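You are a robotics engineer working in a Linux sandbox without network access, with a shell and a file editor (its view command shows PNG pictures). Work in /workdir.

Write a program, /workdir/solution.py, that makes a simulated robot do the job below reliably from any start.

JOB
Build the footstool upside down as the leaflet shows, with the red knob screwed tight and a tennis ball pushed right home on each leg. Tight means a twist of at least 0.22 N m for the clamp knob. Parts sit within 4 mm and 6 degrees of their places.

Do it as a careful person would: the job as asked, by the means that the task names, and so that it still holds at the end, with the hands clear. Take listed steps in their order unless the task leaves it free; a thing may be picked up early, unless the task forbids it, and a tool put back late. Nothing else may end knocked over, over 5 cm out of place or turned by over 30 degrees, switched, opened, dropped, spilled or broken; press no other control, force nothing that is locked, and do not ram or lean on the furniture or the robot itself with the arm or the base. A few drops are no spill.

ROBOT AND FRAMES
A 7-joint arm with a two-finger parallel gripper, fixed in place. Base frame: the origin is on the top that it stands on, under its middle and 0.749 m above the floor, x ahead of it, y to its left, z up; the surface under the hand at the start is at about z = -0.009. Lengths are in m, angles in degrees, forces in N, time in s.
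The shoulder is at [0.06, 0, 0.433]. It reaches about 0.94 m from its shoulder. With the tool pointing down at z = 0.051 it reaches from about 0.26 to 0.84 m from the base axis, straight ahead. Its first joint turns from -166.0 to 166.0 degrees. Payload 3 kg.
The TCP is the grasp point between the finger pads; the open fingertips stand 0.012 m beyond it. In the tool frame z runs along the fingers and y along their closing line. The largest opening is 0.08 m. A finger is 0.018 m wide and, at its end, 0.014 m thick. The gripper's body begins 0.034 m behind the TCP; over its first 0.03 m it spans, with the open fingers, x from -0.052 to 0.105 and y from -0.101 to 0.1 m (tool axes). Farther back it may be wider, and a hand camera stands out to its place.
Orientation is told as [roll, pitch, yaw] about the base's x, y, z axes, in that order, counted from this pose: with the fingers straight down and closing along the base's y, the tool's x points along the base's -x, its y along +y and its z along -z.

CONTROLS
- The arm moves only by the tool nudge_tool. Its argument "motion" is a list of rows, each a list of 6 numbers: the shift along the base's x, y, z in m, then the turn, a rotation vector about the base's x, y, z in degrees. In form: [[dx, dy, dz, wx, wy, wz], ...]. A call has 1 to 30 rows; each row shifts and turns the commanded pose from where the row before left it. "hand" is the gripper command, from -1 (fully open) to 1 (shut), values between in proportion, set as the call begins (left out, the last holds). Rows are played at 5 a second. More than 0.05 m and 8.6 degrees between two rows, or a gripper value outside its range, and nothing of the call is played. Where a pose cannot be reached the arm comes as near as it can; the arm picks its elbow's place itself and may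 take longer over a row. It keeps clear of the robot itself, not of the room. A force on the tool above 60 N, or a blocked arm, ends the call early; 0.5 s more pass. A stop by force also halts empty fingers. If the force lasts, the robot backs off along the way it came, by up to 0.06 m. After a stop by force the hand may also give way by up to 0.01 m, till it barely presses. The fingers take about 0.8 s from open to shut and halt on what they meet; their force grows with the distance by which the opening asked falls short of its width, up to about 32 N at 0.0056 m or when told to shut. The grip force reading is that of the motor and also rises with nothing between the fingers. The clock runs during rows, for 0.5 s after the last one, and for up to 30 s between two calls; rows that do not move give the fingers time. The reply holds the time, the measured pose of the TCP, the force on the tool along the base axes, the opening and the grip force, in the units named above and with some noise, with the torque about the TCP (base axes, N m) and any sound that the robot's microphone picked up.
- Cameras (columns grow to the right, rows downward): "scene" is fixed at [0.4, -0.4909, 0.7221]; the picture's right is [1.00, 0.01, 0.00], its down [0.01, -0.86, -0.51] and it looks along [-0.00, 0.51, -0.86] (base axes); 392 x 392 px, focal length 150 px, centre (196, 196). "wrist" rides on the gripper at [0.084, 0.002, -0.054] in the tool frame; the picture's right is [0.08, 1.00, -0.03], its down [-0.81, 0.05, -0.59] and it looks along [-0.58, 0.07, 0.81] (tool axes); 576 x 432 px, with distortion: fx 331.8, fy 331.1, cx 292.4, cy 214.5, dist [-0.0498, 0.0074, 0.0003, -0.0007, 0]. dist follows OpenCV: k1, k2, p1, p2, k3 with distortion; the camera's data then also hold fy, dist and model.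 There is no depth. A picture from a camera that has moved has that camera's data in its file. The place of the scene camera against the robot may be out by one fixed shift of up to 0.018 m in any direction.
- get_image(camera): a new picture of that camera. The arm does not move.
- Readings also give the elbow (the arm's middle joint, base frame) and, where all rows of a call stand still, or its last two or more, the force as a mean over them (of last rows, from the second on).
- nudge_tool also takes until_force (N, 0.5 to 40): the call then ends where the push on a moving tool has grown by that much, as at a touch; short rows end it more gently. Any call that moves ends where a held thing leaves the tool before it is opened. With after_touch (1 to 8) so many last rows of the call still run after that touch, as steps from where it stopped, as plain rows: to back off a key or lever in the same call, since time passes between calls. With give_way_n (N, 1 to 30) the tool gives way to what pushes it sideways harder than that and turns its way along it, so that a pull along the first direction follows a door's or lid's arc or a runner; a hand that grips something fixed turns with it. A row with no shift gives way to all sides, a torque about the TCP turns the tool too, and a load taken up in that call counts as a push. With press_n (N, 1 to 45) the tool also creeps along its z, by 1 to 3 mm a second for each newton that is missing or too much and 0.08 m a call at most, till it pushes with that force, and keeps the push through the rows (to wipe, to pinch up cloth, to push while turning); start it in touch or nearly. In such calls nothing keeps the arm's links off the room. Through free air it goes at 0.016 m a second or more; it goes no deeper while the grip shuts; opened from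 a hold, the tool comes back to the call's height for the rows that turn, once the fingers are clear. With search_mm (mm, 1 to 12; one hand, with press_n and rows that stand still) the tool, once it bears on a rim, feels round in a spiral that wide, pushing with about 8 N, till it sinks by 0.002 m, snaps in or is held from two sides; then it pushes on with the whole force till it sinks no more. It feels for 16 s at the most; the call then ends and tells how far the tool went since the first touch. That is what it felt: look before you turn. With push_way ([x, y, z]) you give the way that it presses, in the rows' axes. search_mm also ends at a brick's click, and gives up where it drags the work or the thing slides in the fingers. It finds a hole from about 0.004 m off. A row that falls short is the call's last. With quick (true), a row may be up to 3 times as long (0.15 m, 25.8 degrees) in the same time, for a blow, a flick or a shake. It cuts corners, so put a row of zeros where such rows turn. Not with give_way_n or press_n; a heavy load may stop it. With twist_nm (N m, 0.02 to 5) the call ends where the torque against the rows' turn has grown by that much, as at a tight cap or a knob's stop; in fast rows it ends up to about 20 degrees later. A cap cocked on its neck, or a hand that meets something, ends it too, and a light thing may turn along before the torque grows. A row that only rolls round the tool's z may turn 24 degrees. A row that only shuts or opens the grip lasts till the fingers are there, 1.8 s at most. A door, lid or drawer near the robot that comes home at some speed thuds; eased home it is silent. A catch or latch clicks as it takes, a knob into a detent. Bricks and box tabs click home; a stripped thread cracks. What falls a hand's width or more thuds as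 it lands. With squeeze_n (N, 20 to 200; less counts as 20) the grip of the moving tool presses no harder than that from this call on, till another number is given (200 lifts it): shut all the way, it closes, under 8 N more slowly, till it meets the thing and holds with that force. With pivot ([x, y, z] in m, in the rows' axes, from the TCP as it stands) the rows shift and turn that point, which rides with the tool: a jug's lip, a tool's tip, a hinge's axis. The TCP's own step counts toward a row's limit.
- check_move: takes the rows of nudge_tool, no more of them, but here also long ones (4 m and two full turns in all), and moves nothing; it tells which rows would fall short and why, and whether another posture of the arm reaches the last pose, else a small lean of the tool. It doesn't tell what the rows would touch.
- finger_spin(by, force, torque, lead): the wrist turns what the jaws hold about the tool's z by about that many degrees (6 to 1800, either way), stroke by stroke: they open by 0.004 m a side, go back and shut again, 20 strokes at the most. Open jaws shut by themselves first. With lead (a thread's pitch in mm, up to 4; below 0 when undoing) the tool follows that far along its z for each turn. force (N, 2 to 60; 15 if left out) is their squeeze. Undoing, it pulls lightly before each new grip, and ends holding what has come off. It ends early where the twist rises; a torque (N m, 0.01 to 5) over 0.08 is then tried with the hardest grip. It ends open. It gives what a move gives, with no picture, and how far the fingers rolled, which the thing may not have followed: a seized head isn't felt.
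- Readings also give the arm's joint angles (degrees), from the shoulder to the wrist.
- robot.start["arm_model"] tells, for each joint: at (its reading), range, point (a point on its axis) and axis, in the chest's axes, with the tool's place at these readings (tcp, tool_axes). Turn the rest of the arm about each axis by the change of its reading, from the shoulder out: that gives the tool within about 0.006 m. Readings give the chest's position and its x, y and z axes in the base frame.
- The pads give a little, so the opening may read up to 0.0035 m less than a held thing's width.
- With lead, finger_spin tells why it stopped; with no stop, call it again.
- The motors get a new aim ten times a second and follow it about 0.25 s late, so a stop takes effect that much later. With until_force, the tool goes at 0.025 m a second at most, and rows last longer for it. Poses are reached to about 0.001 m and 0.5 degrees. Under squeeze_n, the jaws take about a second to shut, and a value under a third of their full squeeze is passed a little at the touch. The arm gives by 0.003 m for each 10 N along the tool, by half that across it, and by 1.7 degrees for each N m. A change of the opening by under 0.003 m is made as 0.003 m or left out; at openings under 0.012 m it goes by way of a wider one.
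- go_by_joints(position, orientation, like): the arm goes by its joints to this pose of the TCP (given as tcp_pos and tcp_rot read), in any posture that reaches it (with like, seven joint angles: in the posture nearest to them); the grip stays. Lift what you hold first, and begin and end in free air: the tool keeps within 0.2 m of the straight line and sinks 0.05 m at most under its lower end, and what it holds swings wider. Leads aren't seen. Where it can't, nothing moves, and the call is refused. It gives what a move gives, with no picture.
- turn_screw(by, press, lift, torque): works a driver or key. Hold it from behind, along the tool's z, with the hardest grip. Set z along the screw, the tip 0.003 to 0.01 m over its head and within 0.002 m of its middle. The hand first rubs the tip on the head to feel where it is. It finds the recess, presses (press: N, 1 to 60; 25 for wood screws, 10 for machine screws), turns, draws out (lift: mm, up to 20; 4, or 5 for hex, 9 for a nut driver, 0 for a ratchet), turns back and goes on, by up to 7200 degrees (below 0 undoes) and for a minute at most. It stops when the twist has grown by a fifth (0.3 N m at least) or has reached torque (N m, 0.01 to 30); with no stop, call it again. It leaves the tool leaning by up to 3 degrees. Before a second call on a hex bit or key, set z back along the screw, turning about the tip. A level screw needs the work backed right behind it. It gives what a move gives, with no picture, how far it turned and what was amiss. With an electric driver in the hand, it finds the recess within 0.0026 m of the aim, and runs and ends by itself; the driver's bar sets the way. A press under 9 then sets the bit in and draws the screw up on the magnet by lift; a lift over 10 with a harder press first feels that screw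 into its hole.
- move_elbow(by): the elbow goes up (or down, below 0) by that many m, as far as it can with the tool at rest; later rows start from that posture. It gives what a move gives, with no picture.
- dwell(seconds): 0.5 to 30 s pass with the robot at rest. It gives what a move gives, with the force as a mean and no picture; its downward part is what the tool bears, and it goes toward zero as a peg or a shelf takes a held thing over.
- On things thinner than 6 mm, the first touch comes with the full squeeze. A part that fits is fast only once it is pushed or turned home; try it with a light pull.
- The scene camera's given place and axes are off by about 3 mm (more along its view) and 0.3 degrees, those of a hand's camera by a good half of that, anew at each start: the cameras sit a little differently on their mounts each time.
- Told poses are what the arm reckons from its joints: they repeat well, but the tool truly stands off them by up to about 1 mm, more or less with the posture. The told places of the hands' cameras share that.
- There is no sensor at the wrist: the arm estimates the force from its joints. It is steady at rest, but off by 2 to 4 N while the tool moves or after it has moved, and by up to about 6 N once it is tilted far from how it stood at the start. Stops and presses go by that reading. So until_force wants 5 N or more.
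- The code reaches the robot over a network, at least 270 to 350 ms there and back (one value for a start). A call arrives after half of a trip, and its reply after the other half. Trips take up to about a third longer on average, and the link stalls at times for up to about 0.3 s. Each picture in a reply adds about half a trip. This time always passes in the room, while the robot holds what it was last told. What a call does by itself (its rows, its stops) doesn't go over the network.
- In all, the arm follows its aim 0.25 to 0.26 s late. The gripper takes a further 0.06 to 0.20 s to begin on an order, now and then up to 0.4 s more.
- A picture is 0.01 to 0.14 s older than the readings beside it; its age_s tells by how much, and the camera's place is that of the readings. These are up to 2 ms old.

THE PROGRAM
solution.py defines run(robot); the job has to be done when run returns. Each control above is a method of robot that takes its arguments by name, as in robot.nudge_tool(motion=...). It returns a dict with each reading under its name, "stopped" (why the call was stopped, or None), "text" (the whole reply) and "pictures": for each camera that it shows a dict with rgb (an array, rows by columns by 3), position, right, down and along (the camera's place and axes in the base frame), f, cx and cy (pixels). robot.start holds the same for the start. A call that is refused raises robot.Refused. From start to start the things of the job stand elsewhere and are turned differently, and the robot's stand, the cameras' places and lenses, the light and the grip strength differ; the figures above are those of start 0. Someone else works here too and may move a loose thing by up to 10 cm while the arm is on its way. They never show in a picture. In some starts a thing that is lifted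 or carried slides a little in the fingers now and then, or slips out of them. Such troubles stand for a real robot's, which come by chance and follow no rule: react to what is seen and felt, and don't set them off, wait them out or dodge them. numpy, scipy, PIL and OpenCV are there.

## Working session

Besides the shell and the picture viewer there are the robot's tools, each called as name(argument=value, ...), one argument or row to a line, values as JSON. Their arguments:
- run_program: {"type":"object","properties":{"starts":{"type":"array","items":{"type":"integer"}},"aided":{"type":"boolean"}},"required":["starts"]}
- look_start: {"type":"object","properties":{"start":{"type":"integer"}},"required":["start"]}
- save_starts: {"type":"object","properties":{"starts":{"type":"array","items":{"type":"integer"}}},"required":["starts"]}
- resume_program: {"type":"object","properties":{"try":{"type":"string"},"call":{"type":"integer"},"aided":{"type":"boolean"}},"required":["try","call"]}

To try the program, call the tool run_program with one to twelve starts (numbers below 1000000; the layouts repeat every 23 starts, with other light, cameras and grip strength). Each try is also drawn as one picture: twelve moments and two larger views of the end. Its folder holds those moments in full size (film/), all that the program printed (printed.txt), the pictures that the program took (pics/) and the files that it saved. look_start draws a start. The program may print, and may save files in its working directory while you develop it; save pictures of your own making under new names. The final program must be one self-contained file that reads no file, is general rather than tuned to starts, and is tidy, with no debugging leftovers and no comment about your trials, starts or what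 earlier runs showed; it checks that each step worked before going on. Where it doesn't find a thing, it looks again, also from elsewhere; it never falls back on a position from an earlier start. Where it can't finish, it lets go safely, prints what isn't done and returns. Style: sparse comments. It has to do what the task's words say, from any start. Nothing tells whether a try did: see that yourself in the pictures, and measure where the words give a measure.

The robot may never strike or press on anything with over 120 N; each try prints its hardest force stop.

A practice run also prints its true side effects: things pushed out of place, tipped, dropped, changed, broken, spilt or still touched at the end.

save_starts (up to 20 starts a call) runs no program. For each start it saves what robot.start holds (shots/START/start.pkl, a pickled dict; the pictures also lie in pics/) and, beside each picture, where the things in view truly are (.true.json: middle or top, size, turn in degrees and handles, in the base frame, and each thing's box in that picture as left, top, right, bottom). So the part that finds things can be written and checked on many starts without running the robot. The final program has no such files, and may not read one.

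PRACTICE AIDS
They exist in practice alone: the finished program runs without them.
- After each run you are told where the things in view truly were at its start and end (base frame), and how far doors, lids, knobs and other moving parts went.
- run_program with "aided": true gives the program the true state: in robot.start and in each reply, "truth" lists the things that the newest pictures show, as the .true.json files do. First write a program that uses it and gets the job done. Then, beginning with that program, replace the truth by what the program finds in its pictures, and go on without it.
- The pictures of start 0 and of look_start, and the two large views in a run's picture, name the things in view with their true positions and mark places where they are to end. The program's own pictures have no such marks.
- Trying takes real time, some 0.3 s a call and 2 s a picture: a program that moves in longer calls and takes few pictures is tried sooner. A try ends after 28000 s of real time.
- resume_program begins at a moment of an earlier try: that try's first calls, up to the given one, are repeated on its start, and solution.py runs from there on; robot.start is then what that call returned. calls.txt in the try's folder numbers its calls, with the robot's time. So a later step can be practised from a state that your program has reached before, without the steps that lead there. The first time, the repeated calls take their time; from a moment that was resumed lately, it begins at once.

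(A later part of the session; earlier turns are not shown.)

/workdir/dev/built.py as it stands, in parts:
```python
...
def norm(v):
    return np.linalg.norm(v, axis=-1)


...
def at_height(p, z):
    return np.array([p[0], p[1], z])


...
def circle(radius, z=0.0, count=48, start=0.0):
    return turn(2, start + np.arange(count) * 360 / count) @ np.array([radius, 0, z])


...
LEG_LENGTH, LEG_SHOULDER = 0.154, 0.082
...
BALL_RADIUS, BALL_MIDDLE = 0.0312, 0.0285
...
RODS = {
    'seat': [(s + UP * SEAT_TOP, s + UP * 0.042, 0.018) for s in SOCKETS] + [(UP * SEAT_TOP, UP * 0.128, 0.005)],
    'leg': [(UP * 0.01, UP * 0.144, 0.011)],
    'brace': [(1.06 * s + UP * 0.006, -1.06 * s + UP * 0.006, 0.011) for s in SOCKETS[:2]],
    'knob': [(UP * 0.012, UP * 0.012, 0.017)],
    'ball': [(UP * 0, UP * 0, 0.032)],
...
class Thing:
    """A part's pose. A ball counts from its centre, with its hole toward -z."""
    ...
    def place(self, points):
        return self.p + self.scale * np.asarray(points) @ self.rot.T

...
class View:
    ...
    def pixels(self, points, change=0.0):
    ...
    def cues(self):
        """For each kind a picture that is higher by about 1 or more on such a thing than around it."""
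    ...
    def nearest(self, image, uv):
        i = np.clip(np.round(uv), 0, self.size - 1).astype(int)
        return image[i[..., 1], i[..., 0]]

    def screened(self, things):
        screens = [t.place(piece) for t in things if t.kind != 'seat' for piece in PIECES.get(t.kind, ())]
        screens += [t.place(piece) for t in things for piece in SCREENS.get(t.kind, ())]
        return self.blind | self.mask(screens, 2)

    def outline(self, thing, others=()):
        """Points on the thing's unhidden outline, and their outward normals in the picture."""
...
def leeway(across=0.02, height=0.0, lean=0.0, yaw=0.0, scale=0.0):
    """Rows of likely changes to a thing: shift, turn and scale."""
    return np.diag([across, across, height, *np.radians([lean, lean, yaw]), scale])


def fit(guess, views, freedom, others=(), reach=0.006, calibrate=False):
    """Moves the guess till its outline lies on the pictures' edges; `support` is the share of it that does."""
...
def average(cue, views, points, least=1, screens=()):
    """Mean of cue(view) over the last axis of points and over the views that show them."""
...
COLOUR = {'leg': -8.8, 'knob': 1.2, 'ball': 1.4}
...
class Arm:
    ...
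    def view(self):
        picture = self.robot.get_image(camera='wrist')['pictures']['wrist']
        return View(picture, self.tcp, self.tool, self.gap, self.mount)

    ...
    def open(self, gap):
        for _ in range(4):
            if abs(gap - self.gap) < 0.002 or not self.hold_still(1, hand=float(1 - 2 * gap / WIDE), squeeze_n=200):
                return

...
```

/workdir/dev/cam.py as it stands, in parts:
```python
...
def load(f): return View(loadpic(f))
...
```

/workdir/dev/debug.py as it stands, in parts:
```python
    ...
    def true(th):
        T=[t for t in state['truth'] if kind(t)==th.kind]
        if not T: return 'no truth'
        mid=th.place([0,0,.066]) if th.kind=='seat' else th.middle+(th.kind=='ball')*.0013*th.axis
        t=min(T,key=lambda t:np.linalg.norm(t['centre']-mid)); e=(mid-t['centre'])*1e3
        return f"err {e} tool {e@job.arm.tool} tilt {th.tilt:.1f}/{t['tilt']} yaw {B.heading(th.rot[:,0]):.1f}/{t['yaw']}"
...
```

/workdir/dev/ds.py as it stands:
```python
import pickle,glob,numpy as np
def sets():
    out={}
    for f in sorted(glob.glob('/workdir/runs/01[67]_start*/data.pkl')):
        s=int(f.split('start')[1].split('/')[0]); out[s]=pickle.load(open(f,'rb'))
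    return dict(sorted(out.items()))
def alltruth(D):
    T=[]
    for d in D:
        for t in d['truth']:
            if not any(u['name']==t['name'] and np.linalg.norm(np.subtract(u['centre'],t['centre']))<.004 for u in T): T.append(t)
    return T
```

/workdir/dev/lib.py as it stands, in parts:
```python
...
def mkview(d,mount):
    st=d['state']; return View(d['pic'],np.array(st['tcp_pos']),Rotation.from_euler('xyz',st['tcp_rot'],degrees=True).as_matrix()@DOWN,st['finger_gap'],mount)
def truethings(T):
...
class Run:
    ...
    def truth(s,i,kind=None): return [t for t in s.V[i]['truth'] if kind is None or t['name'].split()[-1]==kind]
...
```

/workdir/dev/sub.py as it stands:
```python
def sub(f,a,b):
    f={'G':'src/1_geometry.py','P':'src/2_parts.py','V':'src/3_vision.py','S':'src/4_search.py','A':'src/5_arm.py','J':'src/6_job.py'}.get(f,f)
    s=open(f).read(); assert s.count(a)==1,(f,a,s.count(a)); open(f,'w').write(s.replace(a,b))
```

```bash
cd /workdir/dev; sed -n 330,620p src/6_job.py; cat t23.py t21.py t14.py
```

```text
    def draw_tray(self, thing):
        """Draws the tray of a part that is out of reach a little nearer, by an empty peg."""
        near = [t for t in self.holders + self.loose if apart(t.p, thing.p) < 0.2]
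        shift = -0.025 * outward(thing.p)
        for peg in sorted(near, key=lambda t: apart(t.p, SHOULDER)):
            empty = peg.kind == 'peg' and all(apart(peg.p, t.p) > 0.04 for t in self.loose)
            if empty and self.drag(peg.p + UP * (FINGERTIP + 0.003), shift):
                for t in near:
                    t.p = t.p + shift
                return

    def make_room(self):
        """Slides the seat a little outward if the arm cannot stand upright over its middle."""
        shift = min(0.325 - apart(self.seat.p, SHOULDER), 0.04) * outward(self.seat.p)
        if dot(shift, outward(self.seat.p)) > 0.01:
            socket = max(self.seat.place(SOCKETS + UP * (SOCKET_RIM - 0.01)), key=lambda p: apart(p, SHOULDER))
            if self.drag(socket, shift):
                self.seat = replace(self.seat, p=self.seat.p + shift)
            self.find_seat()
            if apart(self.seat.p, SHOULDER) < 0.305:
                raise Setback('the seat is still too near')

    def fetch(self, kind, index):
        """Picks up a part of that kind and returns it as it lay."""
        arm = self.arm
        arm.open(WIDE)
        thing, views = self.find(kind)
        q, tcp, tool = self.plan_grip(thing, index)
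        self.misses.append((thing.middle, tool[:, 1]))
        arm.open(OPENING[kind])
        self.travel(q)
        others = [t for t in self.fixtures() + self.loose + self.holders if t is not thing]
        lean = 3 * (kind != 'ball') if thing.tilt > 5 else 1.5 * (kind == 'leg')
        views.append(arm.view())
        fine = fit(thing, views, leeway(0.005, 0.002, lean, yaw=3 if kind == 'brace' else lean), others)
        if fit(fine, views[-1:], leeway(0.0007, 0.0007), others, reach=0.002).support < 0.4:
            raise Setback(f'the {kind} has been moved')
        tcp, tool = fine.place((tcp - thing.p) @ thing.rot / thing.scale), tool
        if kind == 'brace':
            tool = fine.rot @ thing.rot.T @ tool
        ahead = tool[:, 2]
        arm.settle(tcp - ahead * dot(tcp - arm.tcp, ahead), tool)
        arm.move(tcp + 0.002 * (kind == 'brace') * ahead, tool, step=0.004, until_force=8)
        if dot(tcp - arm.tcp, ahead) > {'leg': 0.012, 'ball': 0.009}.get(kind, 0.006):
            raise Setback(f'something is in the way of the fingers at the {kind}')
        arm.shut(SQUEEZE[kind])
        if abs(arm.gap - GRIP_WIDTH[kind] * thing.scale) > 0.004:
            arm.open(OPENING[kind])
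            raise Setback(f'the fingers missed the {kind}')
        self.loose.remove(thing)
        self.misses.pop()
        if kind in ('brace', 'knob') and thing.tilt < 3 and thing.p[2] < self.table + 2 * TRAY_FLOOR:
            self.clearings.append(thing.p)
        self.held = between_pads(fine.moved(arm.tool.T, -arm.tcp @ arm.tool))
        self.lift()
        return fine

    def lift(self):
        """Lifts the gripped part. If the jaws close up meanwhile it is sliding out, and is set back at once."""
        arm, gap = self.arm, self.arm.gap
        arm.rise(0.065, step=0.01)
        self.check_grip()
        if arm.gap < 0.97 * gap:
            arm.rise(-0.065, step=0.005, until_force=6)
            thing = self.in_hand()
            self.let_go()
            self.lose(thing, 'was sliding out of the fingers')

    def put_down(self):
        """Sets the held part down on a clear spot, as nearly upright as the hand allows."""
        arm, held = self.arm, self.held
        spots = self.seat.place(circle(0.085, SEAT_TOP, 4)) if held.kind == 'leg' else np.array(self.clearings)
        if not len(spots):
            spots = at_height(arm.tcp, self.table)[None]
        which, yaws, pitches = combinations(np.arange(len(spots)), np.arange(0, 360, 20), np.arange(-100, 91, 10))
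        tools = attitude(yaws, pitches + np.degrees(np.arctan2(held.axis[0], -held.axis[2])) % 10)
        tcp = spots[which] - tools @ held.middle
        tcp[:, 2] = spots[which, 2] + depth(np.vstack([held.hull, fingertips(arm.gap)]), tools)
        ok = body_clearance(tcp, tools, [ground(self.table + 0.008)]) > 0
        tcp, tools = tcp[ok], tools[ok]
        ways = np.stack([tcp + 0.05 * UP, tcp + 0.004 * UP, tcp - 0.05 * tools[:, :, 2]], 1)
        cost, q = postures(ways, tools, hand_shape(OPENING[held.kind], held), self.obstacles(-0.02), arm.q)
        best = np.argmin(cost + between(tools @ held.axis, UP) + 100 * np.abs(apart(tcp, SHOULDER) - 0.5) ** 2)
        if not np.isfinite(cost[best]):
            raise Setback(f'there is no room to set the {held.kind} down')
        self.travel(q[best])
        arm.move(tcp[best] - 0.008 * UP, tools[best], step=0.0025, until_force=6)
        self.check_grip()
        self.loose.insert(0, replace(self.in_hand(), support=0.0))
        self.let_go()
        arm.move(ways[best, 2], step=0.01)

    # ---- fitting a part

    def bring(self, index):
        for trusting in (False, True):
            cost, q = self.plan_placing(self.held, index)
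            if not np.isfinite(cost):
                raise Setback(f'the {self.held.kind} cannot be brought to its place')
            self.travel(q)
            before = self.seat
            if not self.track_seat(self.arm.view()) and not trusting:
                self.find_seat()
            elif apart(before.p, self.seat.p) < 0.01:
                return

    def line_up(self, index, offset):
        """Holds the part upright just above its entry, shifted across and along the closing line."""
        arm, thing = self.arm, self.in_hand()
        goal = self.goal(thing.kind, index, ENTRY[thing.kind] + HOVER[thing.kind] - 0.015)
        tool = swing(thing.axis, UP) @ arm.tool
        if thing.kind == 'brace':
            tool = turn(2, 45 - (heading(thing.rot[:, 0] @ goal.rot) + 45) % 90) @ tool
        tcp = goal.p - tool @ self.held.p + np.dot(offset, [np.cross(tool[:, 1], UP), tool[:, 1]])
        if tcp[2] > arm.tcp[2]:
            arm.rise(tcp[2] - arm.tcp[2] + 0.003, step=0.01)
        arm.settle(tcp, tool)
        self.check_grip()

    def sink(self, index):
        """Lowers the part till it bears on something and tells whether that is where it should."""
        arm, kind = self.arm, self.held.kind

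        def short():
            self.check_grip()
            return self.in_hand().p[2] - self.goal(kind, index, REST[kind]).p[2]

        for _ in range(5):
            before = short()
            if not arm.rise(-before - 0.008, step=0.0025, until_force=8) and short() < -0.0065:
                raise Setback(f'the {kind} found nothing to bear on')
            if short() > SLACK[kind]:
                arm.press(12)
            if not SLACK[kind] < short() < before - 0.002:
                break
        return short() <= SLACK[kind]

    def sound(self, index):
        """Feels how far the held leg has slid down, by standing it beside its socket."""
        arm, floor = self.arm, self.goal('leg', index).p[2]
        self.line_up(index, (0, np.copysign(0.034, dot(self.seat.p - arm.tcp, arm.tool[:, 1]))))
        arm.rise(floor - self.in_hand().p[2], step=0.0025, until_force=6)
        self.check_grip()
        self.held.p += (floor - self.in_hand().p[2]) * UP @ arm.tool

    def let_go(self):
        self.arm.open(OPENING[self.held.kind])
        self.held = None

    def withdraw(self):
        self.arm.move(at_height(self.arm.tcp, max(self.table + 0.25, self.arm.tcp[2] + 0.03)))

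    def insert(self, kind, index):
        """Takes a part, turning it upright first if need be, and slides it to its place."""
        for _ in range(4):
            lying = not self.held and self.fetch(kind, index).tilt > 15
            if not (lying and kind == 'knob') and np.isfinite(self.plan_placing(self.held, index)[0]):
                break
            self.put_down()
        else:
            raise Setback(f'the {kind} cannot be turned upright')
        self.bring(index)
        self.arm.snapped = False
        offsets = [(0, 0), (4, 0), (-4, 0), (0, 3), (0, -3), (8, 0), (-8, 0), (12, 0), (-12, 0), (16, 0), (-16, 0)]
        for count, offset in enumerate({'leg': offsets[:1] + offsets, 'knob': offsets[:5]}.get(kind, offsets[:7])):
            if (kind, count) == ('leg', 1):
                self.sound(index)
            self.line_up(index, np.array(offset) / 1000)
            if self.sink(index):
                self.let_go()
                self.placed.append((kind, index))
                self.withdraw()
                return
        self.line_up(index, (0, 0))
        self.put_down()
        raise Setback(f'the {kind} did not go on')

    def spin_knob(self):
        """Runs the knob down by its top, where the hand can turn above the legs."""
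        arm = self.arm
        spot = self.seat.place(UP * LEG_TOP) - UP * (PALM - 0.003)
        arm.open(OPENING['knob'])
        self.above(spot, 0.06)
        for _ in range(6):
            arm.settle(spot, swing(arm.tool[:, 2], -UP) @ arm.tool)
            if arm.call('finger_spin', arm.aim, by=540, force=20, torque=0.2, lead=0.1):
                break
        arm.open(OPENING['knob'])
        self.withdraw()

    def tighten(self, squeeze, least):
        """Short strokes between the legs, till two of them have taken a twist of `least`."""
        arm, firm = self.arm, 0
        yaw = 90 * round((heading(outward(self.seat.p) @ self.seat.rot) + 45) / 90) + 12
        self.above(self.seat.place(UP * (LEG_TOP - PALM + 0.01)), 0.03, [yaw])
        for _ in range(7):
            arm.settle(self.goal('knob', 0).place(UP * GRIP_HEIGHT['knob']), self.seat.rot @ attitude(yaw, 0))
            firm += self.stroke(squeeze) > least
            if firm == 2 or not self.track_seat(arm.view()):
                break
        self.withdraw()
        return firm == 2

    def stroke(self, squeeze):
        """Turns the knob a little, pressing down so that the seat stays, and returns the twist that this took."""
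        arm, twists, idle = self.arm, [], self.arm.twist
        stopped = arm.shut(squeeze)
        while not stopped and len(twists) < 8 and abs(arm.gap - GRIP_WIDTH['knob']) < 0.005:
            stopped = arm.call('nudge_tool', arm.aim, motion=[[0, 0, 0, 0, 0, -3]], press_n=8)
            twists.append(arm.twist)
        arm.open(OPENING['knob'])
        if len(twists) < 8:
            raise Setback('the fingers have no steady hold on the knob')
        return np.mean(twists[1:]) - (idle + arm.twist) / 2

    def screw_knob(self):
        """A hard grip on the stiff stool makes the arm shudder, so the squeeze grows only as needed."""
        for squeeze, least in ((30, 0.32), (34, 0.3), (38, 0.27), (38, 0.24)):
            self.spin_knob()
            if self.inspect('knob', 0) < 0.004 and self.tighten(squeeze, least):
                return
        raise Setback('the knob does not get tight')

    def press_ball(self, index):
        """Pushes on the ball with shut fingers, harder and harder, till it snaps home."""
        arm = self.arm
        top = self.goal('ball', index).place(UP * BALL_RADIUS)
        arm.shut(20)
        if between(arm.tool[:, 2], -UP) > 5 or apart(arm.tcp, top) > 0.02:
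            self.above(top + FINGERTIP * UP, 0.06)
        corner = np.array([np.clip(-0.05 * arm.tool[2, 0], -0.008, 0.008), 0, FINGERTIP])
        tcp = top - arm.tool @ corner
        arm.settle(at_height(tcp, arm.tcp[2]), arm.tool)
        arm.move(tcp - 0.004 * UP, step=0.004, until_force=8)
        for _ in range(12):
            if arm.load > (15 if arm.snapped else 50) or arm.rise(-min(0.006, (56 - arm.load) / 3500), step=0.003):
                break
        self.withdraw()
        if self.inspect('ball', index) > 0.003 and not arm.snapped:
            raise Setback('the ball is not home')

    def fit_part(self, kind, index):
        if (kind, index) not in self.placed:
            self.insert(kind, index)
        self.inspect(kind, index)
        if kind == 'knob':
            self.screw_knob()
        if kind == 'ball':
            self.press_ball(index)
        self.done.append((kind, index))

    # ---- the whole job

    def persist(self, tries, action, *arguments):
        """Tries an action again after each setback and tells whether it worked in the end."""
        for _ in range(tries):
            try:
                action(*arguments)
                return True
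            except Setback as setback:
                print(f'Setback: {setback}.')
                with suppress(Setback):
                    self.back_off()
        return False

    def back_off(self):
        arm = self.arm
        if self.held:
            self.withdraw()
            self.check_grip()
        else:
            arm.move(arm.tcp + 0.06 * unit(0.3 * UP - arm.tool[:, 2]))

    def build(self):
        if self.persist(3, self.survey):
            self.persist(2, self.make_room)
            for step in STEPS:
                if not self.persist(8, self.fit_part, *step):
                    break
        if self.held and not self.persist(2, self.put_down) and self.held:
            self.arm.move(at_height(self.arm.tcp, self.table), step=0.01, until_force=6)
            self.let_go()
        self.withdraw()
        left = [f'{kind} {index + 1}' if kind in ('leg', 'ball') else kind for kind, index in STEPS[len(self.done):]]
        print(f'Not done: {", ".join(left)}.' if left else 'The footstool is built.')


def run(robot):
    Job(robot).build()
from lib import *
import sys,json,pickle
from multiprocessing import Pool
def one(d):
    st=pickle.load(open(d+'/start.pkl','rb')); v=mkview(dict(state=st,pic=st['pictures']['wrist']),np.zeros(6))
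    T=json.load(open(d+'/pics/000_wrist.true.json'))['things']; k=np.mean([t['size'][2] for t in T if 'leg' in t['name']])/LEG_LENGTH
    A=[replace(t,scale=k) for t in truethings(T) if t.kind!='leaflet']; out=[]
    for t,u in zip(A,[u for u in T if u['name'].split()[-1] not in('tray','leaflet')]):
        O=[o for o in A if o is not t]+[Thing('cup',o.p) for o in A if o.kind=='leg']
        if t.kind not in sys.argv or 'box' not in u or v.nearest(v.screened(O),v.pixels(t.middle)) or len(v.outline(t,O)[0])<20 or norm(t.p-v.eye)>.55: continue
        f=fit(t,[v],leeway(.004,.001,yaw=2*(t.kind in('seat','brace'))),O)
        out.append((t.kind,f.support,float(coloured(f,[v,v],O)),int(d.split('/')[-1]),overlay(v,[f],O,size=(160,160))))
    return out
R=sum(Pool(4).map(one,glob.glob('/workdir/shots/*')),[]); ims=[]
for kind in sys.argv[1:]:
    X=[r for r in R if r[0]==kind]
    for c,name in((1,'support'),(2,'colour'))[:1+(kind in COLOUR)]:
        X.sort(key=lambda r:r[c]); print(kind,name,len(X),np.percentile([r[c] for r in X],[5,15,50]),[(r[3],round(float(r[c]),2)) for r in X[:8]]); ims+=[r[4] for r in X[:8]]
sheet(ims,8)
from lib import *
import sys
ims=[]
kind=sys.argv[1]
for a in sys.argv[2:]:
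    name,ns=a.split(':'); r=Run(name)
    for n in ns.split(','):
        i=r.at(int(n)); v=r.view(i)
        T=[replace(t,scale=r.k) for t in truethings(r.truth(i)) if t.kind==kind]
        if kind=='ball':
            for t,u in zip(T,r.truth(i,kind)): t.p[2]=u['foot_top_z'][1]-BALL_RADIUS*r.k
        ims.append(overlay(v,T,s=1,crop=False))
        c=v.cues[kind]; lo,hi={'ball':(-1,3),'knob':(-1,4)}[kind]
        ims.append(cv2.applyColorMap(np.clip((c-lo)/(hi-lo)*255,0,255).astype('u1'),cv2.COLORMAP_JET))
        print(name,n,[(v.nearest(v.rgb,v.pixels(t.middle)).round(),v.nearest(c,v.pixels(t.middle)).round(1)) for t in T][:3])
sheet(ims,2)
from lib import *
import sys,time
kind=sys.argv[1]; anyhow='any' in sys.argv; E=[];S=[];miss=[];false=[]
for r in runs('02[45]*'):
    TT=[t for v in r.V for t in v['truth'] if t['name'].split()[-1]==kind]
    for st in r.D['stocks']:
        if len(st['views'])>3: continue
        here=[t for i in st['views'] for t in r.truth(i,kind) if apart(np.array(t['centre']),st['centre'])<.01]
        if not here: continue
        seat=Thing(**st['seat']); j=Job.__new__(Job); j.seat=seat; j.leaflet=r.leaflet; j.done=j.placed=st['done']
        V=[r.view(i) for i in st['views']]; c=np.array(here[0]['centre'])
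        F=detect(kind,V,st['centre'],st['radius'],seat.p[2],seat.scale,j.fixtures(),anyhow)
        t=min(F,key=lambda t:norm(t.middle-c),default=None)
        if not t or norm(t.middle-c)>.008 or t.tilt>8: miss.append((r.name,st['views'][0],t and round(t.tilt))); continue
        E.append((t.middle-c)*1e3); S.append(t.support)
        false+=[(r.name,st['views'][0],round(f.support*100),round(f.tilt)) for f in F if min(norm(f.middle-x['centre']) for x in TT)>.012]
E=np.array(E); print(len(E),'rms',np.sqrt((E**2).mean(0)),'max',np.abs(E).max(0),'support',np.percentile(S,[0,5,50]),'\nmiss',miss,'\nfalse',false)
```

```bash
cd /workdir/dev; cat lib.py debug.py | head -150; cat t22.py; python3 ev.py 036 | head -60
```

```text
import glob,os
_src=''.join(open(f).read()+'\n\n' for f in sorted(glob.glob('/workdir/dev/src/*.py')))
open(f'/workdir/dev/.b{os.getpid()}','w').write(_src.rstrip()+'\n'); os.replace(f'/workdir/dev/.b{os.getpid()}','/workdir/dev/built.py')
from built import *
from ds import *
np.set_printoptions(precision=2,suppress=True,linewidth=200)
def mkview(d,mount):
    st=d['state']; return View(d['pic'],np.array(st['tcp_pos']),Rotation.from_euler('xyz',st['tcp_rot'],degrees=True).as_matrix()@DOWN,st['finger_gap'],mount)
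def truethings(T):
    k=[t for t in T if 'seat' in t['name']]; k=k[0]['size'][0]/.26 if k else 1
    out=[]
    for t in T:
        n=t['name'].split()[-1]
        if n=='tray': continue
        p=np.array([*t['centre'][:2],t['foot_top_z'][0]])
        if n=='ball': p[2]=t['foot_top_z'][1]-BALL_RADIUS*k
        out.append(Thing(n,p,turn(2,t['yaw']),k if n!='leaflet' else t['size'][0]/.405))
    return out
def overlay(v,things,others=(),s=3,crop=True,size=None):
    im=cv2.resize(np.clip(v.rgb,0,255).astype('u1')[...,::-1],None,fx=s,fy=s,interpolation=cv2.INTER_CUBIC); U=[]
    for t in things:
        P,N=v.outline(t,[o for o in others if o is not t])
        if not len(P): continue
        uv=v.pixels(P); o=v.edges(t.kind,uv,N,3); U.append(uv)
        for a,b in zip((uv+.5)*s-.5,o): cv2.circle(im,tuple(np.round(a).astype(int)),1,(0,255,0) if abs(b)<1.3 else (255,0,255),-1)
    if crop and U:
        U=np.vstack(U)*s; c=(U.min(0)+U.max(0))/2; w=int((U.max(0)-U.min(0)).max()+60); im=cv2.getRectSubPix(im,(w,w),tuple(np.round(c)))
    return cv2.resize(im,size,interpolation=cv2.INTER_AREA) if size else im
def sheet(ims,cols,f='/workdir/tmp/a.png'):
    ims=list(ims)
    while len(ims)%cols: ims.append(ims[0]*0)
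    cv2.imwrite(f,np.vstack([np.hstack(ims[i:i+cols]) for i in range(0,len(ims),cols)]))
class Run:
    def __init__(s,d):
        s.dir=d if d.startswith('/') else '/workdir/runs/'+d; s.name=s.dir.split('/')[-1]; s.D=pickle.load(open(s.dir+'/data.pkl','rb'))
        s.files=sorted(glob.glob(s.dir+'/pics/*_wrist.png'),key=lambda f:int(f.split('/')[-1].split('_')[0])); s.V=s.D['views']; s.files=s.files[-len(s.V):]; s.seat=Thing(**s.D['seat']); s.k=s.seat.scale
        s.leaflet=s.D['leaflet'] and Thing(**s.D['leaflet'])
    def view(s,i):
        p,*a=s.V[i]['args']; return View(dict(p,rgb=cv2.imread(s.files[i])[...,::-1]),*a,s.D['mount'].copy())
    def truth(s,i,kind=None): return [t for t in s.V[i]['truth'] if kind is None or t['name'].split()[-1]==kind]
    def at(s,n): return min(range(len(s.V)),key=lambda i:abs(s.V[i]['n']-n))
def runs(pat): return [Run(os.path.dirname(f)) for f in sorted(glob.glob(f'/workdir/runs/{pat}/data.pkl'))]
"""dev only: wraps the built program with logging"""
import pickle,traceback,time,numpy as np
def wrap(B,robot,main=None,resume=None):
    np.set_printoptions(precision=1,suppress=True,linewidth=200)
    f=open('log.txt','w'); state=dict(truth=robot.start.get('truth',[]),n=0); views=[]
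    def log(*a): print(*a,file=f,flush=True)
    def short(v):
        if isinstance(v,list) and v and isinstance(v[0],list): return f'{len(v)}x{np.sum(v,0)*[1e3,1e3,1e3,1,1,1]}'
        return np.round(v,3).tolist()
    class R:
        Refused=robot.Refused; start=robot.start
        def __getattr__(s,name):
            def call(**k):
                r=getattr(robot,name)(**k); state['n']+=1
                if 'truth' in r: state['truth']=r['truth']
                if name!='get_image':
                    ex={a:b for a,b in r.items() if a not in ('t','tcp_pos','tcp_rot','wrist_force','wrist_torque','finger_gap','grasp_force','stopped','text','pictures','truth','joint angles','elbow','chest position','chest axes','arm_model') and 'allow' not in a and 'stopped' not in a and 'mean' not in a and 'stops so' not in a}
                    arg=np.round(k['like']).astype(int) if 'like' in k else ' '.join(f'{a[:5]}={short(b)}' for a,b in k.items() if a!='push_way')
                    log(f"  #{state['n']} {name[:5]}",arg,'->',f"t{r['t']:.0f}",np.array(r['tcp_pos'])*1e3,np.array(r['tcp_rot']),'F',np.array(r['wrist_force']),'Tz',r['wrist_torque'][2],'gap',round(r['finger_gap']*1e3,1),(r['stopped'] or '').replace('the force on the tool ','').replace('stopped in ','').replace('changed by as much as was asked','touch')[:45].split('touch')[0],str(list(ex.values()))[:110] if ex else '')
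                return r
            return call
    def kind(t): return t['name'].split()[-1]
    def true(th):
        T=[t for t in state['truth'] if kind(t)==th.kind]
        if not T: return 'no truth'
        mid=th.place([0,0,.066]) if th.kind=='seat' else th.middle+(th.kind=='ball')*.0013*th.axis
        t=min(T,key=lambda t:np.linalg.norm(t['centre']-mid)); e=(mid-t['centre'])*1e3
        return f"err {e} tool {e@job.arm.tool} tilt {th.tilt:.1f}/{t['tilt']} yaw {B.heading(th.rot[:,0]):.1f}/{t['yaw']}"
    def desc(t): return f"{t.kind} {t.p*1e3} s{t.support:.2f} {true(t)}"
    def hook(cls,name,after=None,before=None):
        old=getattr(cls,name)
        def new(s,*a,**k):
            if before: before(s,*a)
            r=old(s,*a,**k)
            if after: after(s,r,*a)
            return r
        setattr(cls,name,new)
    old=B.View.__init__
    def vinit(s,picture,tcp,tool,gap,mount):
        old(s,picture,tcp,tool,gap,mount); s.n=state['n']; s.i=len(views)
        views.append(dict(n=s.n,args=({k:v for k,v in picture.items() if k!='rgb'},tcp,tool,gap),truth=state['truth'],held=job.held.__dict__.copy() if state.get('job') and job.held else None))
        log(f'  #{s.n} view {s.i}')
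    B.View.__init__=vinit
    stocks=[]
    def stock(s,r,V,c,rad,*a):
        stocks.append(dict(views=[v.i for v in V],centre=c,radius=rad,seat=s.seat.__dict__.copy(),done=list(s.placed)))
        for t in r: log(' FOUND',desc(t))
    hook(B.Job,'take_stock',stock)
    hook(B.Job,'calibrate',lambda s,r,*a:log(' CAL',desc(r),f'k {r.scale:.3f}',s.arm.mount*1e3))
    hook(B.Job,'bring',lambda s,r,*a:log(' HELD',desc(s.in_hand()),'rel',s.held.p*1e3))
    hook(B.Job,'inspect',lambda s,r,*a:log(' INSPECT',*a,round(r*1e3,1)))
    hook(B.Job,'put_down',None,lambda s,*a:log('PUTDOWN',s.held.kind))
    hook(B.Job,'fetch',lambda s,r,*a:log(' GOT',desc(r),'rel pitch',round(np.degrees(np.arctan2(s.held.axis[0],-s.held.axis[2]))),s.held.p*1e3),lambda s,*a:save())
    hook(B.Job,'track_seat',lambda s,r,*a:log(' SEAT',r,desc(s.seat)))
    hook(B.Job,'find_seat',lambda s,r,*a:log(' FINDSEAT',desc(s.seat)))
    hook(B.Job,'sink',lambda s,r,*a:r or log(' STUCK',desc(s.in_hand())))
    def lf(s,*a):
        T=[t for v in views for t in v['truth'] if 'leaflet' in t['name']]
        log(' LEAFLET',s.leaflet.p*1e3,f'{s.leaflet.support:.2f}',T and ((s.leaflet.p-T[0]['centre'])[:2]*1e3,round((B.heading(s.leaflet.rot[:,0])-T[0]['yaw']+180)%360-180)))
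    hook(B.Job,'tighten',lambda s,r,*a:log('TIGHT',r,state.pop('tw',None)))
    hook(B.Job,'stroke',lambda s,r,*a:state.setdefault('tw',[]).append(round(float(r),2)))
    hook(B.Job,'gauge',None,lf)
    hook(B.Job,'let_go',None,lambda s,*a:log(' LETGO',desc(s.in_hand())))
    saves={}
    def pack(v):
        if isinstance(v,B.Thing): return ('T',{k:np.copy(x) if isinstance(x,np.ndarray) else x for k,x in v.__dict__.items()})
        return [pack(x) for x in v] if isinstance(v,list) else v
    def unpack(v):
        if isinstance(v,tuple) and v[0]=='T': return B.Thing(**v[1])
        return [unpack(x) for x in v] if isinstance(v,list) else v
    def save(): saves[state['n']]=dict({k:pack(v) for k,v in job.__dict__.items() if k not in('arm','log','state','desc')},mount=job.arm.mount.copy())
    hook(B.Job,'fit_part',None,lambda s,*a:(save(),log('STEP',*a,f"at #{state['n']} cpu {time.process_time():.0f}")))
    def pr(*a): save(); log('PRINT',*a)
    B.print=pr
    job=B.Job(R()); state['job']=1; job.log=log; job.state=state; job.desc=desc
    if resume:
        name,n=resume.split(':'); S=pickle.load(open(f'/workdir/runs/{name}/data.pkl','rb'))['saves']; S=dict(S[max(k for k in S if k<=int(n))]); state['n']=int(n)
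        job.arm.mount[:]=S.pop('mount'); job.__dict__.update({k:unpack(v) for k,v in S.items()}); B.Job.survey=B.Job.make_room=lambda s:None
        fp=B.Job.fit_part; B.Job.fit_part=lambda s,*a:a in s.done or fp(s,*a)
    try: (main or B.Job.build)(job)
    except Exception as e: log(traceback.format_exc()); print('CRASH',repr(e))
    log('END',job.done)
    pickle.dump(dict(saves=saves,views=views,stocks=stocks,mount=job.arm.mount,seat=job.seat and job.seat.__dict__,leaflet=job.leaflet and job.leaflet.__dict__),open('data.pkl','wb'))
from lib import *
import sys
for name,n in (('036_start38',315),('036_start41',286),('036_start43',262)):
    r=Run(name); i=r.at(n); v=r.view(i); u=r.truth(i,'ball')[0]
    print(name,'k',round(r.k,3),u['size'],u['foot_top_z'],'model d',round(2*BALL_RADIUS*r.k,4))
    t=Thing('ball',np.array([*u['centre'][:2],u['foot_top_z'][1]-BALL_RADIUS*r.k]),scale=r.k)
    P,N=v.outline(t); uv=v.pixels(P); steps=np.arange(-8,8.1,1)
    w=(uv[:,None]+steps[:,None]*N[:,None]).astype('f4')
    print(' g  ',cv2.remap(v.rgb,w,None,cv2.INTER_CUBIC)[...,1].mean(0).round())
    print(' r  ',cv2.remap(v.rgb,w,None,cv2.INTER_CUBIC)[...,0].mean(0).round())
    print(' b  ',cv2.remap(v.rgb,w,None,cv2.INTER_CUBIC)[...,2].mean(0).round())
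    print(' cue',cv2.remap(v.cues['ball'],w,None,cv2.INTER_CUBIC).mean(0).round(1))
    o=v.edges('ball',uv,N,6); print(' off',np.nanpercentile(o,[10,30,50,70,90]),np.isnan(o).mean())
== 036_start35 #138 REAL SLIP; #283 TIGHT False [0.07, -0.02, 0.03, -0.01, -0.09, -0.03, 0.01]; #314 TIGHT True [0.45, 0.54]; #430 The footstool is built.
== 036_start36 #270 TIGHT False [-0.04, 0.0, 0.06, 0.02, 0.0, 0.05, 0.04]; #315 TIGHT True [0.2, 0.47, 0.65]; #427 The footstool is built.
== 036_start37 #53 findseat; #88 got leg tilt 0.6/0 pitch 31; #183 stuck; #289 TIGHT False [0.06, -0.08, 0.07, -0.02, 0.02, 0.05, 0.04]; #327 TIGHT True [0.39, 0.5]; #368 got ball tilt 0.0/0 pitch 30; #442 The footstool is built.
== 036_start38 #52 findseat; #88 the leg was sliding out of the fingers.; #100 got leg tilt 0.2/0 pitch 30; #132 stuck; #263 TIGHT True [0.34, 0.31, 0.38]; #321 the ball has been moved.; #364 the ball is nowhere to be seen. x2; #427 the ball has been moved.; #463 the ball is nowhere to be seen.; #473 the ball has been moved. x2; #537 the ball is nowhere to be seen.; #539 Not done: ball 1, ball 2, ball 3, ball 4.
== 036_start39 #144 stuck x3; #263 TIGHT True [0.35, 0.22, 0.26, 0.27, 0.44]; #333 got ball tilt 0.0/0 pitch 20; #362 got ball tilt 0.0/5 pitch 30; #381 The footstool is built.
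== 036_start40 #261 TIGHT True [0.17, 0.44, 0.22, 0.12, 0.31, 0.36]; #363 got ball tilt 0.0/0 pitch 20; #382 The footstool is built.
== 036_start41 #62 stuck; #215 TIGHT True [0.38, 0.41]; #334 the ball is nowhere to be seen. x8; #700 Not done: ball 3, ball 4.
== 036_start43 #55 findseat; #91 got leg tilt 0.1/0 pitch 30; #208 findseat; #235 TIGHT True [0.41, 0.43]; #271 got ball tilt 0.0/0 pitch 30; #346 The footstool is built.
== 036_start44 #177 findseat; #269 TIGHT False [0.04, -0.03, 0.03, 0.0, 0.08, 0.01, 0.04]; #366 TIGHT False [-0.02, 0.03, 0.01, 0.02, -0.01, -0.0, -0.01]; #397 TIGHT True [0.32, 0.7]; #467 got ball tilt 0.0/0 pitch 30; #500 the ball cannot be gripped where it is.; #512 got ball tilt 0.0/0 pitch 30; #529 The footstool is built.
== 036_start45 #152 the knob has been moved.; #217 TIGHT True [0.38, 0.51]; #287 got ball tilt 0.0/0 pitch 20; #317 got ball tilt 0.0/0 pitch 30; #325 stuck; #336 findseat; #360 The footstool is built.
```

```bash
cd /workdir/dev; python3 t22.py; python3 t21.py ball 036_start38:315 036_start41:286
```

```text
036_start38 k 1.032 [0.065, 0.065, 0.062] [0.001, 0.063] model d 0.0644
 g   [224. 224. 224. 224. 223. 223. 222. 220. 215. 204. 184. 155. 126. 109. 104. 104. 104.]
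 r   [238. 238. 237. 237. 236. 235. 234. 231. 225. 211. 186. 151. 116.  94.  86.  84.  83.]
 b   [174. 177. 179. 183. 186. 189. 192. 195. 195. 188. 170. 141. 111.  93.  87.  86.  87.]
 cue [0.6 0.5 0.5 0.4 0.4 0.3 0.3 0.2 0.2 0.2 0.2 0.2 0.3 0.3 0.3 0.2 0.2]
 off [-4.38 -3.29 -2.28  0.79  1.26] 0.7288135593220338
036_start41 k 1.022 [0.064, 0.064, 0.061] [-0.005, 0.056] model d 0.0638
 g   [174. 174. 173. 173. 173. 172. 169. 157. 131. 101.  82.  76.  76.  77.  78.  78.  79.]
 r   [190. 190. 190. 190. 189. 188. 183. 167. 135.  97.  70.  59.  57.  57.  58.  59.  59.]
 b   [ 97.  99. 102. 106. 109. 114. 117. 113.  98.  77.  64.  61.  63.  64.  64.  65.  66.]
 cue [ 1.2  1.1  1.1  1.   0.9  0.8  0.7  0.6  0.7  0.7  0.6  0.3  0.1 -0.  -0.  -0.  -0. ]
 off [-4.78 -4.02 -3.61 -2.83  3.95] 0.2857142857142857
036_start43 k 1.023 [0.064, 0.064, 0.061] [0.0, 0.061] model d 0.0638
 g   [162. 161. 160. 159. 158. 157. 154. 145. 127. 107.  94.  90.  91.  92.  93.  94.  95.]
 r   [163. 162. 161. 160. 158. 156. 152. 140. 117.  91.  72.  65.  63.  64.  64.  65.  66.]
 b   [71. 73. 75. 78. 80. 84. 87. 85. 77. 65. 58. 57. 58. 60. 61. 61. 62.]
 cue [2.2 2.1 2.  1.9 1.8 1.7 1.5 1.4 1.3 1.2 0.9 0.5 0.3 0.3 0.3 0.3 0.3]
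 off [-0.18  0.07  0.33  0.81  1.25] 0.023255813953488372
036_start38 315 [(array([218., 197.,  84.], dtype=float32), np.float32(1.9)), (array([192., 178.,  70.], dtype=float32), np.float32(2.1)), (array([205., 189.,  79.], dtype=float32), np.float32(1.9))]
036_start41 286 [(array([199., 184.,  70.], dtype=float32), np.float32(2.2)), (array([143., 130.,  41.], dtype=float32), np.float32(2.5)), (array([189., 175.,  68.], dtype=float32), np.float32(2.1))]
```

View /workdir/tmp/a.png

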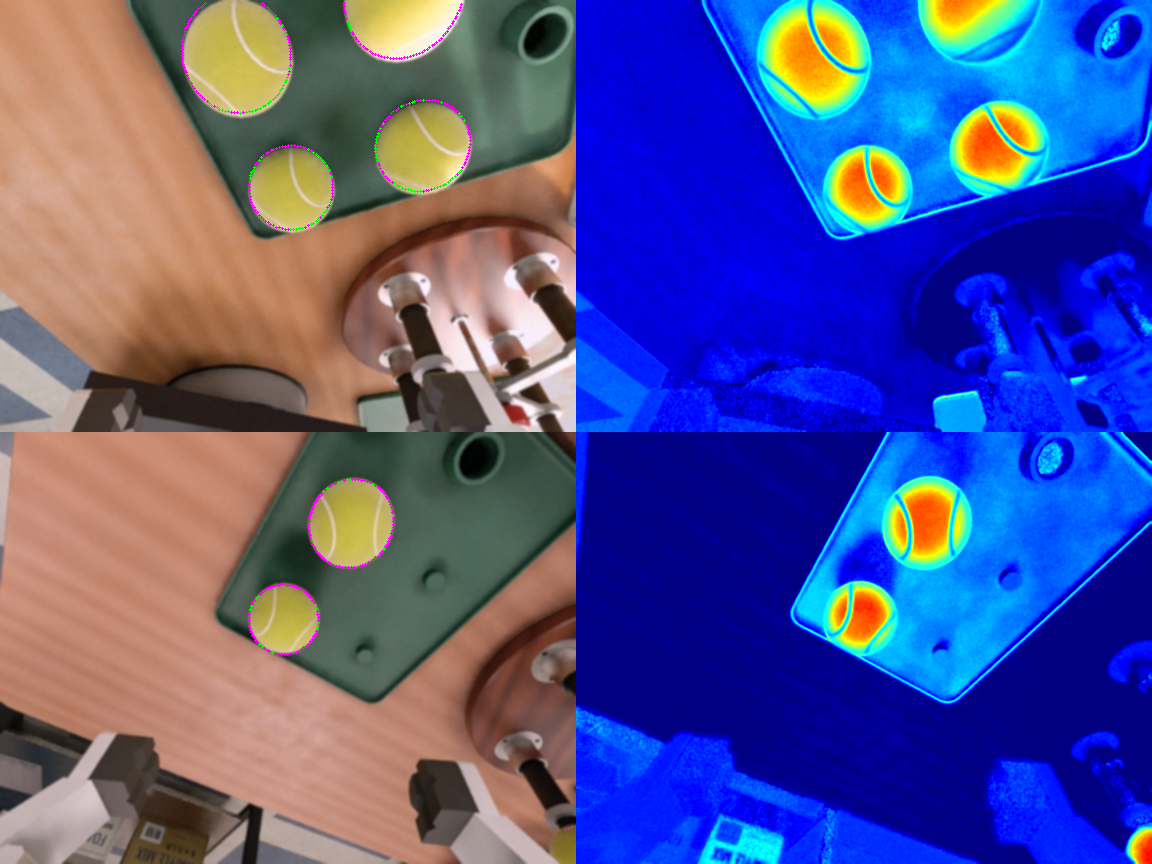

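```bash
cd /workdir/dev; cat > t24.py <<'E'
from lib import *
import built,sys,json,pickle
from multiprocessing import Pool
VAR={
 'old':lambda r,g,b:(g-b-1.5*np.maximum(r-g,0)-1.5*np.maximum(g-r-.15,0))/.35,
 'a':lambda r,g,b:(2*g-b-1.5*np.maximum(r-g,0)-1.5*np.maximum(g-r-.15,0))/.35,
 'b':lambda r,g,b:(2*g-b-2*np.abs(r-g))/.35,
 'c':lambda r,g,b:(1.6*g-b-2*np.abs(r-g))/.3,
 'd':lambda r,g,b:(1.6*g-b-1.5*np.abs(r-g))/.3,
 'e':lambda r,g,b:(1.6*g-b-1.0*np.abs(r-g))/.25,
 'f':lambda r,g,b:(2*g-b-1.0*np.abs(r-g))/.25,
 'g':lambda r,g,b:(2.5*g-b-1.0*np.abs(r-g))/.25,
 'h':lambda r,g,b:(2*g-b-1.5*np.maximum(r-g,0))/.25,
}
def one(d):
    st=pickle.load(open(d+'/start.pkl','rb')); v=mkview(dict(state=st,pic=st['pictures']['wrist']),np.zeros(6))
    T=json.load(open(d+'/pics/000_wrist.true.json'))['things']; k=np.mean([t['size'][2] for t in T if 'leg' in t['name']])/LEG_LENGTH
    A=[replace(t,scale=k) for t in truethings(T) if t.kind!='leaflet']; out=[]
    for t,u in zip(A,[u for u in T if u['name'].split()[-1] not in('tray','leaflet')]):
        O=[o for o in A if o is not t]+[Thing('cup',o.p) for o in A if o.kind=='leg']
        if t.kind!='ball' or 'box' not in u or v.nearest(v.screened(O),v.pixels(t.middle)) or len(v.outline(t,O)[0])<20 or norm(t.p-v.eye)>.55: continue
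        row=[int(d.split('/')[-1])]
        for f in VAR.values():
            v.cues['ball']=f(*np.moveaxis(np.log(v.rgb+10),-1,0)); row.append(fit(t,[v],leeway(.004,.001),O).support)
        out.append(row)
    return out
def two(d):
    r=Run(d); out=[]
    for i in range(len(r.V)):
        T=r.truth(i); A=[replace(t,scale=r.k) for t in truethings(T) if t.kind!='leaflet']; v=None
        if r.V[i]['held'] or i<20: continue
        for t,u in zip(A,[u for u in T if u['name'].split()[-1] not in('tray','leaflet')]):
            if t.kind!='ball': continue
            t.p[2]=u['foot_top_z'][1]-BALL_RADIUS*r.k
            v=v or r.view(i)
            O=[o for o in A if o is not t]
            if norm(t.p-v.eye)>.35 or v.nearest(v.screened(O),v.pixels(t.middle)) or len(v.outline(t,O)[0])<30: continue
            row=[int(d.split('start')[-1])]
            for f in VAR.values():
                v.cues['ball']=f(*np.moveaxis(np.log(v.rgb+10),-1,0)); row.append(fit(t,[v],leeway(.004,.001),O).support)
            out.append(row); break
    return out
for R in (np.array(sum(Pool(4).map(one,glob.glob('/workdir/shots/*')),[])),np.array(sum(Pool(4).map(two,glob.glob('/workdir/runs/036*')),[]))):
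    print(len(R))
    for i,n in enumerate(VAR): print(n,np.percentile(R[:,i+1],[1,3,5,15,50]),R[np.argsort(R[:,i+1])[:8],0].astype(int))
E
time python3 t24.py
```

```text
173
old [0.37 0.52 0.61 0.76 0.96] [100 147 134 143 106 123 141 138]
a [0.65 0.84 0.92 0.98 1.  ] [100 123 147 141 141 101  13 121]
b [0.62 0.78 0.89 0.98 1.  ] [100 123 141 141 147 121   4 101]
c [0.61 0.77 0.89 0.98 1.  ] [100 123 141 141 147 121 121 101]
d [0.61 0.78 0.86 0.98 1.  ] [100 123 141 147 141 121 121 126]
e [0.58 0.72 0.85 0.97 1.  ] [100 123 147 141 141   4 121 126]
f [0.62 0.85 0.89 0.98 1.  ] [100 123 147 141 141 121 101  13]
g [0.68 0.87 0.9  0.98 1.  ] [100 123 147 141  13 141 173 101]
h [0.67 0.87 0.91 0.98 1.  ] [100 123 147 141 141  13 101 149]
261
old [0.2  0.25 0.27 0.33 0.67] [38 38 38 38 38 41 41 38]
a [0.93 0.97 0.98 1.   1.  ] [45 43 43 44 40 44 38 43]
b [0.94 0.97 0.98 1.   1.  ] [45 43 44 43 44 40 41 45]
c [0.93 0.97 0.98 1.   1.  ] [45 43 40 44 43 44 38 41]
d [0.91 0.97 0.98 1.   1.  ] [45 40 43 43 44 44 38 41]
e [0.9  0.97 0.98 1.   1.  ] [45 40 44 43 43 44 41 44]
f [0.92 0.97 0.98 1.   1.  ] [45 43 40 43 44 44 41 45]
g [0.93 0.97 0.98 1.   1.  ] [45 43 44 40 43 43 44 45]
h [0.93 0.97 0.98 1.   1.  ] [45 43 43 44 40 44 38 41]
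real	2m46.282s
user	5m15.888s
sys	0m5.622s
```

```bash
cd /workdir/dev; python3 - <<'E'
from sub import sub
sub('V',"""        return {'ball': (g - b - 1.5 * np.maximum(r - g, 0) - 1.5 * np.maximum(g - r - 0.15, 0)) / 0.35,
""","""        felt = (g - b - 1.5 * np.maximum(r - g, 0) - 1.5 * np.maximum(g - r - 0.15, 0)) / 0.35
        return {'felt': felt, 'ball': felt + g / 0.35,
""")
sub('S',"""COLOUR = {'leg': -8.8, 'knob': 1.2, 'ball': 1.4}
""","""COLOUR = {'leg': lambda view: view.cues['leg'] > -8.8,
          'knob': lambda view: view.cues['knob'] > 1.2,
          'ball': lambda view: view.cues['felt'] > 1.1}
""")
sub('S',"average(lambda view: view.cues[thing.kind] > COLOUR[thing.kind], views,","average(COLOUR[thing.kind], views,")
sub('S',"average(lambda view: view.cues[kind] > COLOUR[kind], views,","average(COLOUR[kind], views,")
E
cat > t25.py <<'E'
# cue levels on things and on the table/tray, by start
from lib import *
import sys,json,pickle
from multiprocessing import Pool
CUE={'leg':'leg','knob':'knob','ball':'felt'}
def one(d):
    st=pickle.load(open(d+'/start.pkl','rb')); v=mkview(dict(state=st,pic=st['pictures']['wrist']),np.zeros(6)); n=int(d.split('/')[-1])
    T=json.load(open(d+'/pics/000_wrist.true.json'))['things']; k=np.mean([t['size'][2] for t in T if 'leg' in t['name']])/LEG_LENGTH
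    A=[replace(t,scale=k) for t in truethings(T) if t.kind!='leaflet']; out=[]
    for t,u in zip(A,[u for u in T if u['name'].split()[-1] not in('tray','leaflet')]):
        O=[o for o in A if o is not t]+[Thing('cup',o.p) for o in A if o.kind=='leg']
        if t.kind not in CUE or 'box' not in u or v.nearest(v.screened(O),v.pixels(t.middle)) or len(v.outline(t,O)[0])<20 or norm(t.p-v.eye)>.7: continue
        f=fit(t,[v],leeway(.004,.001),O)
        if f.support<.8: continue
        a,b,radius=RODS[t.kind][0]; P=f.place(np.linspace(a,b,12)+circle(radius*(.33 if t.kind=='leg' else .6),count=12)); uv=v.pixels(P); ok=~v.nearest(v.blind,uv)
        ring=v.pixels(at_height(f.p,0)+circle(.045)); 
        out.append((t.kind,n,np.percentile(v.nearest(v.cues[CUE[t.kind]],uv[ok]),40),np.median(v.nearest(v.cues[CUE[t.kind]],ring))))
    return out
R=sum(Pool(4).map(one,glob.glob('/workdir/shots/*')),[])
for kind in CUE:
    X=np.array([r[1:] for r in R if r[0]==kind]); print(kind,len(X),'on',np.percentile(X[:,1],[0,1,5,50,95]),X[np.argsort(X[:,1])[:8],0],'around',np.percentile(X[:,2],[5,50,95,99]),'diff',np.percentile(X[:,1]-X[:,2],[0,1,5,50]))
E
python3 t25.py
```

```text
leg 90 on [-8.12 -8.03 -7.89 -7.02 -6.44] [128. 116.  16. 136. 171. 137.   3. 124.] around [-11.25 -10.21  -9.11  -8.57] diff [0.81 1.41 1.98 3.06]
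knob 15 on [1.07 1.14 1.42 2.18 3.58] [  3. 137. 162.   5. 174. 143. 136. 171.] around [-1.68 -0.83 -0.47 -0.43] diff [2.22 2.24 2.31 3.14]
ball 223 on [1.04 1.66 1.85 2.63 4.07] [173.  20.  20. 128. 101. 108. 153.   9.] around [-0.63  0.07  1.01  1.19] diff [0.77 1.12 1.49 2.61]
```

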